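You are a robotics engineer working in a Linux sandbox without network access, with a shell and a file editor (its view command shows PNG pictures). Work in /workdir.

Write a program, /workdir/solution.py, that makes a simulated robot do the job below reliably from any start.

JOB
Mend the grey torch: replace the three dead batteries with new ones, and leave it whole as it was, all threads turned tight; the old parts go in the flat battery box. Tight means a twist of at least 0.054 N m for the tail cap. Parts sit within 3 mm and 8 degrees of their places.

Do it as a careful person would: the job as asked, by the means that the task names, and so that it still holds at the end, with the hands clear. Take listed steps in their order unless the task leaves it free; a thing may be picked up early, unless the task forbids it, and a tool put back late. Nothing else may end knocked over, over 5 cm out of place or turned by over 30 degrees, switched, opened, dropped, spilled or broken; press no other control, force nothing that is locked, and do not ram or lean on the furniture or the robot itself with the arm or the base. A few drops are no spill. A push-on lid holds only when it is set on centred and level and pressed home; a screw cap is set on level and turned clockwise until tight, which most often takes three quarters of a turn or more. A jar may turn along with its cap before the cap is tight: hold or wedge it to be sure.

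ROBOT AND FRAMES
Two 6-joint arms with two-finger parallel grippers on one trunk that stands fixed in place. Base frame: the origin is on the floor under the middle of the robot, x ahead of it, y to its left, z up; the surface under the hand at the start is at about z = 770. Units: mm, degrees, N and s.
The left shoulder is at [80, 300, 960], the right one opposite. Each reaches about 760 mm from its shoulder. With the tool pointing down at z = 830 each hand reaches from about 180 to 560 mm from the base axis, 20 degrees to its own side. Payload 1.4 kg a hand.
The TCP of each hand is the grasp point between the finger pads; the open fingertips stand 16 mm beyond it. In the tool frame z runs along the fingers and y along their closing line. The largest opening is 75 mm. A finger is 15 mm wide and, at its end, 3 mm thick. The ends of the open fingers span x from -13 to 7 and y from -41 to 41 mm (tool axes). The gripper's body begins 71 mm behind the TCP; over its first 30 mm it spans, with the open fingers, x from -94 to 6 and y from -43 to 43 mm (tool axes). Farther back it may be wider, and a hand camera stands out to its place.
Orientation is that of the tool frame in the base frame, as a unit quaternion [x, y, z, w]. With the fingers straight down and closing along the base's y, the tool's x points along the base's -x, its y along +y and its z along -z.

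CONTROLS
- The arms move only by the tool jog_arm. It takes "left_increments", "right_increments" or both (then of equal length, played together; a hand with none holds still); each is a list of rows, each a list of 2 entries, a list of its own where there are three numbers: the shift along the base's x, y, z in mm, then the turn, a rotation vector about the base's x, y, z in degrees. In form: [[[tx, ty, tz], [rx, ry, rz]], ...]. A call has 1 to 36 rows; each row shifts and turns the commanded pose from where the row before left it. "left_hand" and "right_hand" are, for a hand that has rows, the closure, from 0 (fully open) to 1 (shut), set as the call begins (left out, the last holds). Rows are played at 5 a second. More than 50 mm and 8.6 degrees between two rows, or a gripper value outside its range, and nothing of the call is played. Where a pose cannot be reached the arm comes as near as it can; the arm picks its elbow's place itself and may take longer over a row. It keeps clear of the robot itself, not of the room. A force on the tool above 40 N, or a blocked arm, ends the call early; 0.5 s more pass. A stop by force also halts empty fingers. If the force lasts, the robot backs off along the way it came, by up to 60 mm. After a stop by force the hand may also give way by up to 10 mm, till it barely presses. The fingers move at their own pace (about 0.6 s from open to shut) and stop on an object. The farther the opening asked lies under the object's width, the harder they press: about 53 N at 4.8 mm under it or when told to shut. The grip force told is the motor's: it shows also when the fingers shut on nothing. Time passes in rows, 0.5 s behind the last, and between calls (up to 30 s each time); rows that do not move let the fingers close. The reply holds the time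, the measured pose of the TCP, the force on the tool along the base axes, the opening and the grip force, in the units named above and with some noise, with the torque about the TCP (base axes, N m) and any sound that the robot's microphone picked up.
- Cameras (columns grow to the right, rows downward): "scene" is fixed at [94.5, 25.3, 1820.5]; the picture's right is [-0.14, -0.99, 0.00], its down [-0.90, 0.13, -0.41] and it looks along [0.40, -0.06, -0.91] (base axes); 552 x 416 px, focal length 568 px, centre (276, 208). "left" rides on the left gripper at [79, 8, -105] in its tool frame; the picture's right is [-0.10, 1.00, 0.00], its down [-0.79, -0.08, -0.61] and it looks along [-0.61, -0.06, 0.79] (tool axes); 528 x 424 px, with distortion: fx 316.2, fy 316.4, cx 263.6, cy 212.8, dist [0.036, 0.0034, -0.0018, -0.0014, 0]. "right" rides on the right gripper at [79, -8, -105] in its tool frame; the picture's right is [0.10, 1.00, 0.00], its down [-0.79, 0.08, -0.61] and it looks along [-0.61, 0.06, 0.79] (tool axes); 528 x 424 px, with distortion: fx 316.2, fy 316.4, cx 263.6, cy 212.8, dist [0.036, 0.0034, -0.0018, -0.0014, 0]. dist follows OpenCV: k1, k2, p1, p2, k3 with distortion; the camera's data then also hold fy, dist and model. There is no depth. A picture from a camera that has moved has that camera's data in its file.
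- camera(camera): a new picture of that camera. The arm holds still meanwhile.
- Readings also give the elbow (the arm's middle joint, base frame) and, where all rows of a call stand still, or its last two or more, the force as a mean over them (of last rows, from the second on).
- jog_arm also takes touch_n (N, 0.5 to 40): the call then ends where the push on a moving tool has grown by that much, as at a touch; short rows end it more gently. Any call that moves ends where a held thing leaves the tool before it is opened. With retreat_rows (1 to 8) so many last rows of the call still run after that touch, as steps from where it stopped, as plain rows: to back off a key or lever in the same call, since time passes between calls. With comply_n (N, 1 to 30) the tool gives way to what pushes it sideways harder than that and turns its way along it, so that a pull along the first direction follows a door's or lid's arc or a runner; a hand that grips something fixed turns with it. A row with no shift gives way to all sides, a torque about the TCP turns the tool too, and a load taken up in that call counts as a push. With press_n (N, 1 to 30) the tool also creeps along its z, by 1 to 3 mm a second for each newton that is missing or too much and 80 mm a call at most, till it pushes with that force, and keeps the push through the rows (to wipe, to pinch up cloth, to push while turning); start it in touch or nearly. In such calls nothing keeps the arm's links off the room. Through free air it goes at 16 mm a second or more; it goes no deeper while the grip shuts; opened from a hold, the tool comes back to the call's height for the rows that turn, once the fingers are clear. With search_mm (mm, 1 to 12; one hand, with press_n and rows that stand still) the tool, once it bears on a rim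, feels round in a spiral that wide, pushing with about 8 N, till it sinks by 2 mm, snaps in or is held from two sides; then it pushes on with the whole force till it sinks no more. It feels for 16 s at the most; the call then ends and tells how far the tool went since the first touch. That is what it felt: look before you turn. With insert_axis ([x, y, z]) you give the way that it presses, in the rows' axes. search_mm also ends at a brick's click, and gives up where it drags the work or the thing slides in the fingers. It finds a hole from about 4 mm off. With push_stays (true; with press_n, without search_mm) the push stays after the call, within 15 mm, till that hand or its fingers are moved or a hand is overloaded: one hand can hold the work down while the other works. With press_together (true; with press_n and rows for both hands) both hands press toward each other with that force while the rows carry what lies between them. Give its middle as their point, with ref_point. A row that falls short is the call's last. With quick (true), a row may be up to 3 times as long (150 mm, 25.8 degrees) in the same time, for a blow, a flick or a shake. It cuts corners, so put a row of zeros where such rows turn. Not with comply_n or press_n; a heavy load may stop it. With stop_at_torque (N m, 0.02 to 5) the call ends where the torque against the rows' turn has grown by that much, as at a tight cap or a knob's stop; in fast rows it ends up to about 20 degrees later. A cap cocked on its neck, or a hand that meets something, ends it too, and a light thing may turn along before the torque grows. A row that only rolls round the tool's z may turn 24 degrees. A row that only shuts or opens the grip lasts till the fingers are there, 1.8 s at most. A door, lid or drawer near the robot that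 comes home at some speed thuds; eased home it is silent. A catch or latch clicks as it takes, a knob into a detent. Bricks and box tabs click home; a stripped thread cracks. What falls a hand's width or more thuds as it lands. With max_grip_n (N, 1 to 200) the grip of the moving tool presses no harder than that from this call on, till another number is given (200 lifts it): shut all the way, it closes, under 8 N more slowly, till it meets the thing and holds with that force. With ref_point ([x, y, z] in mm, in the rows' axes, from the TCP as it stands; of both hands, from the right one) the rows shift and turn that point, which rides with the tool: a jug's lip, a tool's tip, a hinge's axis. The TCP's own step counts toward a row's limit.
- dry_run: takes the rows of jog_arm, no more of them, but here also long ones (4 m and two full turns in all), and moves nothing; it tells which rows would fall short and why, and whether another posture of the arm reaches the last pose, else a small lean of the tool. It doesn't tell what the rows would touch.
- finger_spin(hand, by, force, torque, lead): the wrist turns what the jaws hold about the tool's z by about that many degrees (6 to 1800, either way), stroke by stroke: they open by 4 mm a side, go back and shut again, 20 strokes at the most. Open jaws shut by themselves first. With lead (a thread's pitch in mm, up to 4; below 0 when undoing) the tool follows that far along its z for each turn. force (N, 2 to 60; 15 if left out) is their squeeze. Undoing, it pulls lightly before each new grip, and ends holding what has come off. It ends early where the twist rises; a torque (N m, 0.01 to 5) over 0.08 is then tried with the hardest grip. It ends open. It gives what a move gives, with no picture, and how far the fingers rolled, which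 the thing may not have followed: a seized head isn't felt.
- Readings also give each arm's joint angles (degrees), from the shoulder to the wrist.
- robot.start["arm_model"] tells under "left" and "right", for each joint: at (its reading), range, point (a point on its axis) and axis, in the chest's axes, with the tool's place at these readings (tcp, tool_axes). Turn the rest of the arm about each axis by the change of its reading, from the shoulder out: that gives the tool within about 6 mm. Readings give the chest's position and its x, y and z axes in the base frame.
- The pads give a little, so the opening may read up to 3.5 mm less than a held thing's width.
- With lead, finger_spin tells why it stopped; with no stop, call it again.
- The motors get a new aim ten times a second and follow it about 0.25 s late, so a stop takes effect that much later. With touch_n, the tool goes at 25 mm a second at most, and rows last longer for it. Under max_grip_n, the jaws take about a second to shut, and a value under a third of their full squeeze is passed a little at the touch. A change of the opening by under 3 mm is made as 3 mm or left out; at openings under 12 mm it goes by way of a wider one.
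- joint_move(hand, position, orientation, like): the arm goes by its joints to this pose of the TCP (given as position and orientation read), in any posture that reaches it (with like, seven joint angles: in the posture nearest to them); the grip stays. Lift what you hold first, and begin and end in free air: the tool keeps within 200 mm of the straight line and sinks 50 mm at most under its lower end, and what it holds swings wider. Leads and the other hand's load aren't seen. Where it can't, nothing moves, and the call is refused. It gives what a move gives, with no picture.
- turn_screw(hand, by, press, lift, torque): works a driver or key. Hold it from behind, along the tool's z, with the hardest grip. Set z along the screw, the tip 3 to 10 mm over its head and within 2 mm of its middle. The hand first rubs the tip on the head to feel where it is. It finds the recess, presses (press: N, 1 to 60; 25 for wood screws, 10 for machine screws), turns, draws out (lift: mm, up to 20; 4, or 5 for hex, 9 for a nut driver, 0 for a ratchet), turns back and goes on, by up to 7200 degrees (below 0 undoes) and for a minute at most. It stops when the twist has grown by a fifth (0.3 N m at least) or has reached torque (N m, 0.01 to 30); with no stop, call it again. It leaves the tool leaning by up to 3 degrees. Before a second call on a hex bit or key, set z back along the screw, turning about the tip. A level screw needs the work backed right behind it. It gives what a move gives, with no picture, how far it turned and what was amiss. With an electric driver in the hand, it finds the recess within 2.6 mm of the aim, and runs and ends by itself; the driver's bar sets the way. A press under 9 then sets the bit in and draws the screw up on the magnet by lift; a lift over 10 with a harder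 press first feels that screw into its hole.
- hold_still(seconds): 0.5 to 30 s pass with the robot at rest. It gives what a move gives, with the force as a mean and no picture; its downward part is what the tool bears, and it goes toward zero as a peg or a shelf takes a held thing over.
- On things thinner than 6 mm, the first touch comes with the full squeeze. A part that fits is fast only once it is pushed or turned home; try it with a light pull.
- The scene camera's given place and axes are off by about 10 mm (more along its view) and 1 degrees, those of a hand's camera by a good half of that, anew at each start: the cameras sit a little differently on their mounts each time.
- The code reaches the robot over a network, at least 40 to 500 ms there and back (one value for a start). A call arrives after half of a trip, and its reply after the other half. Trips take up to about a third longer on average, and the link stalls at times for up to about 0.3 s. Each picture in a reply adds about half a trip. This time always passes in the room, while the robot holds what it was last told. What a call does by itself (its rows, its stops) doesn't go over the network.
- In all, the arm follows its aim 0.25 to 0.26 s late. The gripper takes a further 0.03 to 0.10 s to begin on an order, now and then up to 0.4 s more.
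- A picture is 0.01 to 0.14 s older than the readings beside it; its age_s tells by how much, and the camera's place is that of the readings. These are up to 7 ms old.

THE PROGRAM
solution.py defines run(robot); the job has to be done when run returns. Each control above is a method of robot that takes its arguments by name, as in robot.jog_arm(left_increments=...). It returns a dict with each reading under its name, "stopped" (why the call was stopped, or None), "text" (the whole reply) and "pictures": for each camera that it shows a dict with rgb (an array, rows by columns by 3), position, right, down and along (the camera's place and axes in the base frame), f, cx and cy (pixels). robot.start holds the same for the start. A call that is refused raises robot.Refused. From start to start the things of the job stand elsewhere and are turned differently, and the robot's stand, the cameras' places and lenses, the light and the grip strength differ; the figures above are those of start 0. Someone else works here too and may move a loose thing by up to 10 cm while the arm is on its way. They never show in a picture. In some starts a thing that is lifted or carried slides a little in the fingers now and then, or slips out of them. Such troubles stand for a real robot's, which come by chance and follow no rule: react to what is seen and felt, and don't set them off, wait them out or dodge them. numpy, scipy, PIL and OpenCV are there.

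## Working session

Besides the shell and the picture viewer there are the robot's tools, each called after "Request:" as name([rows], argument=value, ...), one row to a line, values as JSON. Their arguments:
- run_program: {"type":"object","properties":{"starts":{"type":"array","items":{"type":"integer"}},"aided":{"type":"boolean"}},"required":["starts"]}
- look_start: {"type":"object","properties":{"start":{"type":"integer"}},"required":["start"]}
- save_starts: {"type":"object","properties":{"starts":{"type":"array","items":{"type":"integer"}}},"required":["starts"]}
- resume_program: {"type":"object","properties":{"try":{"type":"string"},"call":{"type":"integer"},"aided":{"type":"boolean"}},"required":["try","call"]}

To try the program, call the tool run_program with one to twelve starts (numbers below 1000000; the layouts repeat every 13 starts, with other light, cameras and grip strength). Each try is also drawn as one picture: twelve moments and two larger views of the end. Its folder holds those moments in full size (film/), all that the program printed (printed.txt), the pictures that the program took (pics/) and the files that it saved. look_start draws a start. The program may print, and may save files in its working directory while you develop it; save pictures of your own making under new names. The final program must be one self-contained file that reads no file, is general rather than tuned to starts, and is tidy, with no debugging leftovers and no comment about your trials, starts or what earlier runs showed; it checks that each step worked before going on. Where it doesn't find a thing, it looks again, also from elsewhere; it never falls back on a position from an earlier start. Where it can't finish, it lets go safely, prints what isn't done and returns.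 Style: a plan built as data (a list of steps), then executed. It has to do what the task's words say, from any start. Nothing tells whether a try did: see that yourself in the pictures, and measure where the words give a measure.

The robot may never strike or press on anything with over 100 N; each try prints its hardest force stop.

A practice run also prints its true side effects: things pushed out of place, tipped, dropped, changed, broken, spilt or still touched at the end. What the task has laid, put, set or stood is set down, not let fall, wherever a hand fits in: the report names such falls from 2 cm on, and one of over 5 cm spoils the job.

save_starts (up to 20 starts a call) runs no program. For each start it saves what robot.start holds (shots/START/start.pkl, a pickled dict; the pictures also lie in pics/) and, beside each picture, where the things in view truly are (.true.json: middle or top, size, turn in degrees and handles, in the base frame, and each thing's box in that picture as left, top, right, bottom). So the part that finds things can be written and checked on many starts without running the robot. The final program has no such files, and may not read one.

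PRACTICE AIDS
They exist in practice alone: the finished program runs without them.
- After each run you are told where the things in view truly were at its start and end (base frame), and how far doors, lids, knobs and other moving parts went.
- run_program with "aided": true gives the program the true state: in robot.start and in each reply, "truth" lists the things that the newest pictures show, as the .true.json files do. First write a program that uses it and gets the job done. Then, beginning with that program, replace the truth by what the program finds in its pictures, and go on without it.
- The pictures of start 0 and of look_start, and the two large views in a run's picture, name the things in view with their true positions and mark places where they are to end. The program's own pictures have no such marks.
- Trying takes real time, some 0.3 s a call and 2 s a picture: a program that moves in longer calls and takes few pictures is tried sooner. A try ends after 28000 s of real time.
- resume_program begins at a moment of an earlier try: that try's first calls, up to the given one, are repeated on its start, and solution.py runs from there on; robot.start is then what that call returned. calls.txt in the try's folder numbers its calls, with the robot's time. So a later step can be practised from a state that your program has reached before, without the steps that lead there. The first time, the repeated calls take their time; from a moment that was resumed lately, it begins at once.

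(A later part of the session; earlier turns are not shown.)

View /workdir/v/a.png

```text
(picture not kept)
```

```bash
cd /workdir && wc -l src/*.py && cat dev/e20.py
```

```text
  132 src/10_geometry.py
  275 src/20_arm.py
   86 src/30_view.py
  169 src/40_calibrate.py
  178 src/45_shapes.py
  148 src/50_room.py
  110 src/55_things.py
   72 src/60_robot.py
  136 src/62_motion.py
  264 src/64_handling.py
  307 src/70_job.py
 1877 total
def main(j):
    left,right,torch,cap=j.left,j.right,j.torch,j.cap
    torch.grip=torch.sighted=frame([-6.4,0,6],EX,torch.grip[:3,0]); lip=SPIGOT*EZ
    j.measure_both(lip,MOUTH*EZ)
    G=lambda:frame(cap.grip[:3,3],cap.grip[:3,2],EX)@pose(SPIGOT)
    x0=left.at[:3,0]; M=lambda:frame(carry(torch.at,MOUTH*EZ),torch.at[:3,2],x0)
    rel=lambda:inv(M())@left.at@G()
    def truth():
        right.look(); T={t['name']:np.array(t.get('centre',t.get('top'))) for t in TAP.things}; return ((T['tail cap']-T['torch'])@M()[:3,:3]).round(1)
    def rep(tag,t=False): print(tag,TAP.n,gap(rel(),np.eye(4)).round(1),'F',(left.force@M()[:3,:3]).round(),truth() if t else '')
    at=lambda p,dip:M()@pose(p,turn(dip*EY))@inv(G())
    left.go(at([11,0,5],16),1,pace=3); j.measure_both(lip,MOUTH*EZ)
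    left.go(at([9,0,-1],16),pace=3); j.press(M()[:3,:3]@[0,0,-7],(left.at@G())[:3,3]); rep('flush',1); j.relax()
    for v in (0,-1.3,1.3):
        left.go(at([10.5,v,2],16),0.6,pace=3); rep('hover')
        left.settle(at([10.5,v,-1.5],16),0.5,1); rep('touch')
        for f in (0,1,2,3):
            j.press(M()[:3,:3]@[f,0,-5],(left.at@G())[:3,3],2); rep(f'slide{f}',f==3)
            if rel()[0,3]>16: break
        else:
            F=M()[:3,:3]@[1.5,0,-6]; j.press(F,(left.at@G())[:3,3],2)
            for dip in (12,8,4,0):
                path=left.line([at(rel()[:3,3],dip)],1.5); p=(left.at@G())[:3,3]
                left.play([c+left.strain(q,F,p) for c,q in zip(left.leading(path),path)],2); rep(f'dip{dip}')
            j.push(6); rep('flat',1); j.relax(); rep('relaxed')
            if truth()[2]<48: break
        j.relax(); left.go(back(left.at,6),pace=3)
    mark('in')
    for k in range(2):
        here=cap.at; path=left.solve(here@twirl(-np.linspace(0,60,13)[1:])@inv(cap.grip)); j.push(4)
        left.play([c+left.strain(q,-4*here[:3,2],here[:3,3]) for c,q in zip(left.leading(path),path)],2); rep('turn',1)
    j.relax(); print(j.comes_free([4])); rep('end')
```

```bash
cd /workdir && cat src/10_geometry.py src/20_arm.py
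```

```text
"""Replace the three cells of the grey torch.

Units are mm, degrees and N. A pose is a 4 x 4 matrix in the base frame unless it is
said otherwise; most helpers also take stacks of them. The job is the list of steps made by make_plan(), near the end.
"""
import itertools

import cv2
import numpy as np
import scipy.sparse as sparse
from scipy.ndimage import gaussian_filter1d
from scipy.optimize import least_squares, minimize
from scipy.spatial.transform import Rotation

TABLE_Z = 770.0
EX, EY, EZ = np.eye(3)


class Trouble(Exception):
    """A step did not work out."""


class Lost(Trouble):
    """A thing is not where it should be."""

    def __init__(self, thing):
        super().__init__(f"the {thing.name} is not where it should be")
        self.thing = thing


class OutOfReach(Trouble):
    """No posture serves."""


# ---------------------------------------------------------------- geometry

def norm(v):
    return np.linalg.norm(v, axis=-1)


def unit(v):
    v = np.asarray(v, float)
    return v / (norm(v)[..., None] + 1e-12)


def turn(vector):
    """Rotation matrix of a rotation vector."""
    vector = np.asarray(vector, float)
    return Rotation.from_rotvec(vector.reshape(-1, 3), True).as_matrix().reshape(*vector.shape, 3)


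def angle(a, b):
    return np.degrees(np.arccos(np.clip((unit(a) * unit(b)).sum(-1), -1, 1)))


def heading(azimuth, elevation=0.0):
    az, el = np.radians(np.broadcast_arrays(azimuth, elevation))
    return np.stack([np.cos(az) * np.cos(el), np.sin(az) * np.cos(el), np.sin(el)], -1)


def azimuth(v):
    return np.degrees(np.arctan2(v[..., 1], v[..., 0]))


def wrap(degrees, period=360):
    return (degrees + period / 2) % period - period / 2


def pose(place=(0, 0, 0), axes=np.eye(3)):
    many = np.broadcast_shapes(np.shape(place)[:-1], np.shape(axes)[:-2])
    result = np.tile(np.eye(4), many + (1, 1))
    result[..., :3, :3], result[..., :3, 3] = axes, place
    return result


def frame(place, z, x):
    """Pose with the given z axis, and its x axis as near to x as may be."""
    z, y = np.broadcast_arrays(unit(z), unit(np.cross(z, x)))
    return pose(place, np.stack([np.cross(y, z), y, z], -1))


def spin(vector):
    return pose(axes=turn(vector))


def inv(a):
    return np.linalg.inv(a)


def carry(a, points):
    """Points given in the frame a, expressed in the frame that a is given in."""
    if a.ndim == 2:
        return np.asarray(points, float) @ a[:3, :3].T + a[:3, 3]
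    if np.ndim(points) == 1:
        return a[..., :3, :3] @ points + a[..., :3, 3]
    return points @ a[..., :3, :3].swapaxes(-1, -2) + a[..., None, :3, 3]


def back(a, distance):
    """A pose drawn back along its own z."""
    return a @ pose(np.multiply.outer(distance, -EZ))


def gap(a, b):
    """Shift and rotation vector that lead from pose b to pose a."""
    rotation = Rotation.from_matrix(a[:3, :3] @ b[:3, :3].T)
    return np.r_[a[:3, 3] - b[:3, 3], rotation.as_rotvec(degrees=True)]


def moved(a, step):
    """Pose a after a shift, or a shift and a rotation vector."""
    step = np.r_[step, 0, 0, 0]
    return pose(a[:3, 3] + step[:3], turn(step[3:6]) @ a[:3, :3])


def grid(*ranges):
    return np.array(list(itertools.product(*ranges)), float)


def place_balls(a, balls):
    """Like carry, for balls given as x, y, z and radius."""
    centres = carry(a, balls[:, :3])
    return np.concatenate([centres, balls[:, 3:] + 0 * centres[..., :1]], -1)


def ball_gap(some, others):
    """The least distance between two sets of balls."""
    a, b = some[..., :3], others[..., :3].swapaxes(-1, -2)
    squares = (a * a).sum(-1, keepdims=True) + (b * b).sum(-2, keepdims=True) - 2 * a @ b
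    return (np.sqrt(np.abs(squares)) - some[..., 3:] - others[..., None, :, 3]).min((-1, -2))


# ---------------------------------------------------------------- the arms

JOINTS = [0, 1, 3, 4, 5, 6]                                # the third entry is no real joint
BAND = np.array([0.22, 0.2, 0.32, 0.42, 0.52, 0.5])         # lead that overcomes friction,
DRAG = np.array([0, 0.085, 0.09, 0.45, 0.3, 0])             # and more of it per N m of weight
WRIST = np.array([0, 0, 0, 1, 1, 1])
SUBSETS = grid(*[(0, 1)] * 6)[1:]
BACKLASH = np.array([0.165, 0.05, 0.02, 0.02, 0.06, 0.05])
FLEX = np.array([0, 0.043, 0.033, 0.29, 0.89, 0])          # degrees per N m of weight
STIFFNESS = np.radians([80, 80, 80, 10, 10, 10])           # N m per degree
TIP = 16.0                                                 # from the TCP to the fingertips
WRIST_CENTRE = np.array([-44.0, 0, -166.2])                 # in the tool frame
STILL = [[0.0, 0.0, 0.0], [0.0, 0.0, 0.0]]
# Balls (x, y, z, radius) in the tool frame that fill the hand, and one finger at no opening.
HAND_BALLS = np.vstack([grid([-76, -44, -12], [-26, 26], [-89], [23]),
                        grid([-88, 0], [-38, 0, 38], [-77], [10]),
                        [[-44, 0, -125, 38], [-44, 0, -166, 45], [86, 0, -114, 38],
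                         [35, 0, -115, 22]]])
FINGER_BALLS = np.array([[2, 1.5, 12.5, 3.5], [-5, 1.5, 12.5, 3.5], [2, 2.5, 3, 4], [-12, 2.5, 3, 4],
                         [1, 3.5, -8, 5], [-21, 3, -8, 5], [-1, 5, -21, 7], [-31, 4, -21, 7],
                         [-3, 9, -39, 11], [-43, 7, -39, 10], [-6, 12, -58, 14], [-58, 9, -58, 12]])


class Arm:
    """Kinematics, calibration and friction-aware motion of one arm."""

    def __init__(self, call, start, side):
        self.call, self.side, self.other = call, side, None
        self.sign = 1 if side == "left" else -1
        model, chest = start["arm_model"][side], np.array(start["chest position"])
        self.zero = np.array(model["at"])[JOINTS]
        self.limits = np.array(model["range"])[JOINTS].T
        self.pivots = np.array(model["point"])[JOINTS] + chest
        self.axes = unit(np.array(model["axis"])[JOINTS])
        self.twists = np.zeros((6, 4, 4))
        self.twists[:, :3, :3] = np.cross(np.eye(3), self.axes[:, None])
        self.twists[:, :3, 3] = np.cross(self.pivots, self.axes)
        self.tool = frame(model["tcp"] + chest, model["tool_axes"][2], model["tool_axes"][0])
        self.base = np.eye(4)              # from the readings' frame to the true one
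        self.offset = np.zeros(6)          # true joint angles less the read ones
        self.roughness = np.ones(6)        # the friction band's width, against the usual one
        self.bias = np.zeros(6)            # the middle of that band
        self.lash = np.zeros(6)            # the side on which the gears bear, -1 to 1
        self.q = np.array(start[side + "_joint angles"])[JOINTS]
        self.read(start)
        self.command = self.first_q = self.q
        self.read_mount = inv(self.forward(self.q)) @ camera_pose(start["pictures"][side])
        self.mount = self.read_mount
        self.ground = np.zeros(3, np.float32)      # the table top's tone in this camera
        self.load = None                           # the thing in the fingers

    # -- kinematics

    def links(self, q):
        """How each link has moved from the model's pose; q may hold many postures."""
        change = np.radians(np.asarray(q) - self.zero)[..., None, None]
        links = (np.eye(4) + np.sin(change) * self.twists
                 + (1 - np.cos(change)) * (self.twists @ self.twists))
        total = self.base
        for joint in range(6):
            total = links[..., joint, :, :] = total @ links[..., joint, :, :]
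        return links

    def forward(self, q):
        return self.links(q)[..., 5, :, :] @ self.tool

    def skeleton(self, q):
        """The tool's pose, and each joint's pivot and axis."""
        links = self.links(q)
        pivots, axes = (np.einsum("...nij,nj->...ni", links[..., :3, :3], vectors)
                        for vectors in (self.pivots, self.axes))
        return links[..., 5, :, :] @ self.tool, pivots + links[..., :3, 3], axes

    def jacobian(self, q):
        tool, pivots, axes = self.skeleton(q)
        return tool, np.vstack([np.radians(np.cross(axes, tool[:3, 3] - pivots)).T, axes.T])

    def weight(self, q):
        """Rough torque of the arm's own weight on each joint."""
        tool, pivots, axes = self.skeleton(q)
        centres = np.vstack([(pivots[:-1] + pivots[1:]) / 2, carry(tool, [-44, 0, -100])])
        loads = -np.array([0, 15, 10, 4.4, 3.9, 6.9])[:, None] * EZ / 1000
        return np.array([np.cross(centres[j:] - pivots[j], loads[j:]).sum(0) @ axes[j]
                         for j in range(6)])

    def adjust(self, offset, seat):
        """Take joint offsets and the base's misplacement. The readings are zeroed on the
        TCP in the first pose, so there the wrist's offsets only turn the tool."""
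        self.offset, self.base = offset.copy(), np.eye(4)
        wrist = gap(self.forward(self.first_q), self.forward(self.first_q + offset * WRIST))
        foot = pose(self.pivots[0])
        self.base = moved(moved(foot, wrist[:3]), seat) @ inv(foot)

    def error(self, q, lash):
        return self.offset + FLEX * self.weight(q) - BACKLASH * lash

    @property
    def at(self):
        """The true pose of the tool."""
        return self.forward(self.true_q)

    @property
    def true_q(self):
        return self.q + self.error(self.q, self.lash)

    def rough_inverse(self, goal):
        """Closed form for a yaw joint, three pitch joints and two wrist axes that meet.
        Places in the arm's plane are complex numbers: height + i * radius."""
        tool, pivots, _ = self.skeleton(np.zeros(6))
        tool, goal = inv(self.base) @ tool, inv(self.base) @ goal
        pivots = np.vstack([carry(inv(self.base), pivots[:4]), carry(tool, WRIST_CENTRE)])
        shoulder, upper, fore, last = np.diff(pivots[:, 2] + 1j * pivots[:, 0])
        x, y, z = np.moveaxis(carry(goal, WRIST_CENTRE) - pivots[0], -1, 0)
        yaw = np.arctan2(y, x)
        r = turn(np.degrees(-yaw)[..., None] * EZ) @ goal[..., :3, :3] @ tool[:3, :3].T
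        pitch = np.arctan2(-self.sign * r[..., 0, 1], -self.sign * r[..., 2, 1])
        roll = np.arctan2(-self.sign * r[..., 1, 0], self.sign * r[..., 1, 2])
        span = z + 1j * np.hypot(x, y) - shoulder - last * np.exp(1j * pitch)
        bend = (abs(span) ** 2 - abs(upper) ** 2 - abs(fore) ** 2) / abs(2 * upper * fore)
        elbow = np.where(abs(bend) < 1, np.arccos(np.clip(bend, -1, 1)), 1 - bend)
        elbow = elbow - np.angle(fore / upper)
        lift = np.angle(span / (upper + fore * np.exp(1j * elbow)))
        return wrap(np.degrees(np.stack([-self.sign * yaw, lift, elbow, pitch - lift - elbow,
                                         np.arccos(np.clip(r[..., 1, 1], -1, 1)), roll], -1)))

    def inverse(self, goal):
        """The joint angles that give a pose, or each of many."""
        q = self.rough_inverse(goal)
        return q + np.clip(q - self.rough_inverse(self.forward(q)), -1, 1)

    def margin(self, q):
        """How far the nearest joint is from its end, or the elbow from being stretched."""
        read = q - self.offset
        return np.minimum(np.minimum(read - self.limits[0], self.limits[1] - read).min(-1),
                          q[..., 2] - 25)

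    def solve(self, goal):
        q = self.inverse(goal)
        if np.min(self.margin(q)) < -3:
            raise Trouble(f"the {self.side} hand cannot reach that far")
        return q

    def balls(self, q, width, load):
        """Balls that fill the arm and hand, and those of the fingers with their load."""
        tool, pivots, _ = self.skeleton(q)
        forearm = np.linspace(pivots[..., 2, :], pivots[..., 3, :], 6, axis=-2)
        finger = FINGER_BALLS + [0, width / 2, 0, 0]
        tips = np.vstack([finger, finger * [1, -1, 1, 1]])
        if load is not None:
            tips = np.vstack([tips, place_balls(load.grip, load.shape.balls)])
        return (np.concatenate([np.insert(forearm, 3, 42, -1), place_balls(tool, HAND_BALLS)], -2),
                place_balls(tool, tips))

    # -- readings and motion

    def read(self, reply):
        """Take in a reply; the finer position reading sharpens the joint angles."""
        q = np.array(reply[self.side + "_joint angles"])[JOINTS]
        tool, jacobian = self.jacobian(q)
        shift, miss = jacobian[:3], carry(self.base, reply[self.side + "_position"]) - tool[:3, 3]
        q = q + shift.T @ np.linalg.solve(shift @ shift.T + 4 * np.eye(3), miss)
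        self.lash = np.clip(self.lash + (q - self.q) / np.maximum(BACKLASH, 0.1), -1, 1)
        self.q = q
        self.width = reply[self.side + "_grip_width"]
        self.force = np.array(reply[self.side + "_wrist_force"])
        self.moment = np.array(reply[self.side + "_moment"])

    def rows(self, commands):
        """The rows that lead through joint commands."""
        rows, last = [], self.forward(self.command)
        for command in commands:
            self.command = np.clip(command, self.limits[0] + 1, self.limits[1] - 1)
            tool = self.forward(self.command)
            step, last = gap(tool, last), tool
            parts = int(max(norm(step[:3]) / 45, norm(step[3:]) / 8.4)) + 1
            rows += [(step.reshape(2, 3) @ self.base[:3, :3] / parts).tolist()] * parts
        return rows

    def play(self, commands, rest=1, others=(), **options):
        """Run through joint commands; others are commands for the other arm meanwhile."""
        rows = {self: self.rows(commands)}
        if len(others):
            rows[self.other] = self.other.rows(others)
        count = max(map(len, rows.values())) + rest
        for first in range(0, count, 36):
            for arm in rows:
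                padded = rows[arm] + [STILL] * (count - len(rows[arm]))
                options[arm.side + "_increments"] = padded[first:first + 36]
            reply = self.call("jog_arm", **options)
            if reply["stopped"] or "out of reach" in reply["text"]:
                for arm in rows:
                    arm.command = arm.q
                raise Trouble(reply["stopped"] or f"the {self.side} hand fell short")

    def strain(self, q, force, point):
        """The lead of the joints' commands with which the tool exerts a force at a point."""
        tool, jacobian = self.jacobian(q)
        moment = np.cross(point - tool[:3, 3], force) / 1000
        return jacobian.T @ np.r_[np.degrees(force) / 1000, moment] / STIFFNESS

    def band(self, q):
        return self.roughness * (BAND + DRAG * np.abs(self.weight(q)))

    def leading(self, path):
        """Commands for a run through true joint angles: each joint is led by its friction."""
        commands, last, lean = [], self.true_q, np.zeros(6)
        for q in path:
            band = self.band(q)
            lean = np.clip(lean + 4 * (q - last) / band, -1, 1)
            self.bias = self.bias * np.exp(-norm(q - last) / 100)
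            commands.append(q - self.error(q, self.lash) + self.bias + band * lean)
            last = q
        return commands

    def follow(self, path, rest=1):
        self.play(self.leading(path), rest)

    def learn(self, before):
        """Correct the friction band from how the joints have come to rest in free air."""
        lag, motion, band = self.command - self.q - self.bias, self.q - before, self.band(self.q)
        slid = np.abs(motion) > 0.12
        way = np.sign(np.where(slid, motion, lag))
        surprise = (lag - way * band) * np.where(slid, lag * way > 0, np.abs(lag) > band)
        self.bias = np.clip(self.bias + 0.45 * surprise, -1.5, 1.5)
        self.roughness = np.clip(self.roughness + 0.08 * way * surprise / band, 0.6, 1.6)

    def line(self, goals, pace=25.0):
        """True joint angles along the straight ways from pose to pose, pace mm apart."""
        tools = [self.at]
        for goal in goals:
            start, step = tools[-1], gap(goal, tools[-1])
            count = int(max(norm(step[:3]) / pace, norm(step[3:]) / min(7.5, pace))) + 1
            tools += [moved(start, step * share) for share in np.arange(1, count + 1) / count]
        return list(self.solve(np.array(tools[1:])))

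    def swing(self, goal_q, start=None):
        """True joint angles along the straight way in joint space."""
        q = self.true_q if start is None else start
        count = int(norm((goal_q - q) * [1.3, 1.3, 1.3, 1, 1, 1]) / 7) + 1
        return list(np.linspace(q, goal_q, count + 1)[1:])

    def settle(self, goal, within, tries=10):
        """Creep up on a pose. Joints land a little at random, so few are moved at a time."""
        slack = max(1.3, within)
        scale = np.repeat([1 / within, 1 / slack], 3)
        for count in range(tries):
            tool, jacobian = self.jacobian(self.true_q)
            miss, jacobian = gap(goal, tool) * scale, jacobian * scale[:, None]
            if norm(miss.reshape(2, 3)).max() < 1 + (count / 8) ** 2:
                return
            used = jacobian * SUBSETS[:, None]
            steps = np.linalg.solve(used.transpose(0, 2, 1) @ used + 0.02 / slack ** 2 * np.eye(6),
                                    (miss @ used)[..., None])[..., 0] * SUBSETS
            scatter = 0.1 ** 2 * (used ** 2).sum((1, 2))
            step = steps[(norm(miss - steps @ jacobian.T) ** 2 + scatter).argmin()]
            before = self.q
            self.play([self.q + self.bias + step + np.sign(step) * (self.band(self.q) - 0.08)])
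            self.learn(before)
        print("  unsettled", TAP.n, gap(goal, self.at))  #D

    def go(self, goal, within=None, pace=25.0):
        self.follow(self.line([goal], pace), rest=2)
        if within:
            self.settle(goal, within)

    def jaws(self, width, force=200):
        """Open the fingers to a width, or shut them with a force. Returns the opening."""
        self.play([], 2, max_grip_n=force, **{self.side + "_hand": 1 - width / 75})
        return self.width

    def look(self):
        picture = self.call("camera", camera=self.side)["pictures"][self.side]
        return View(picture, self)
```

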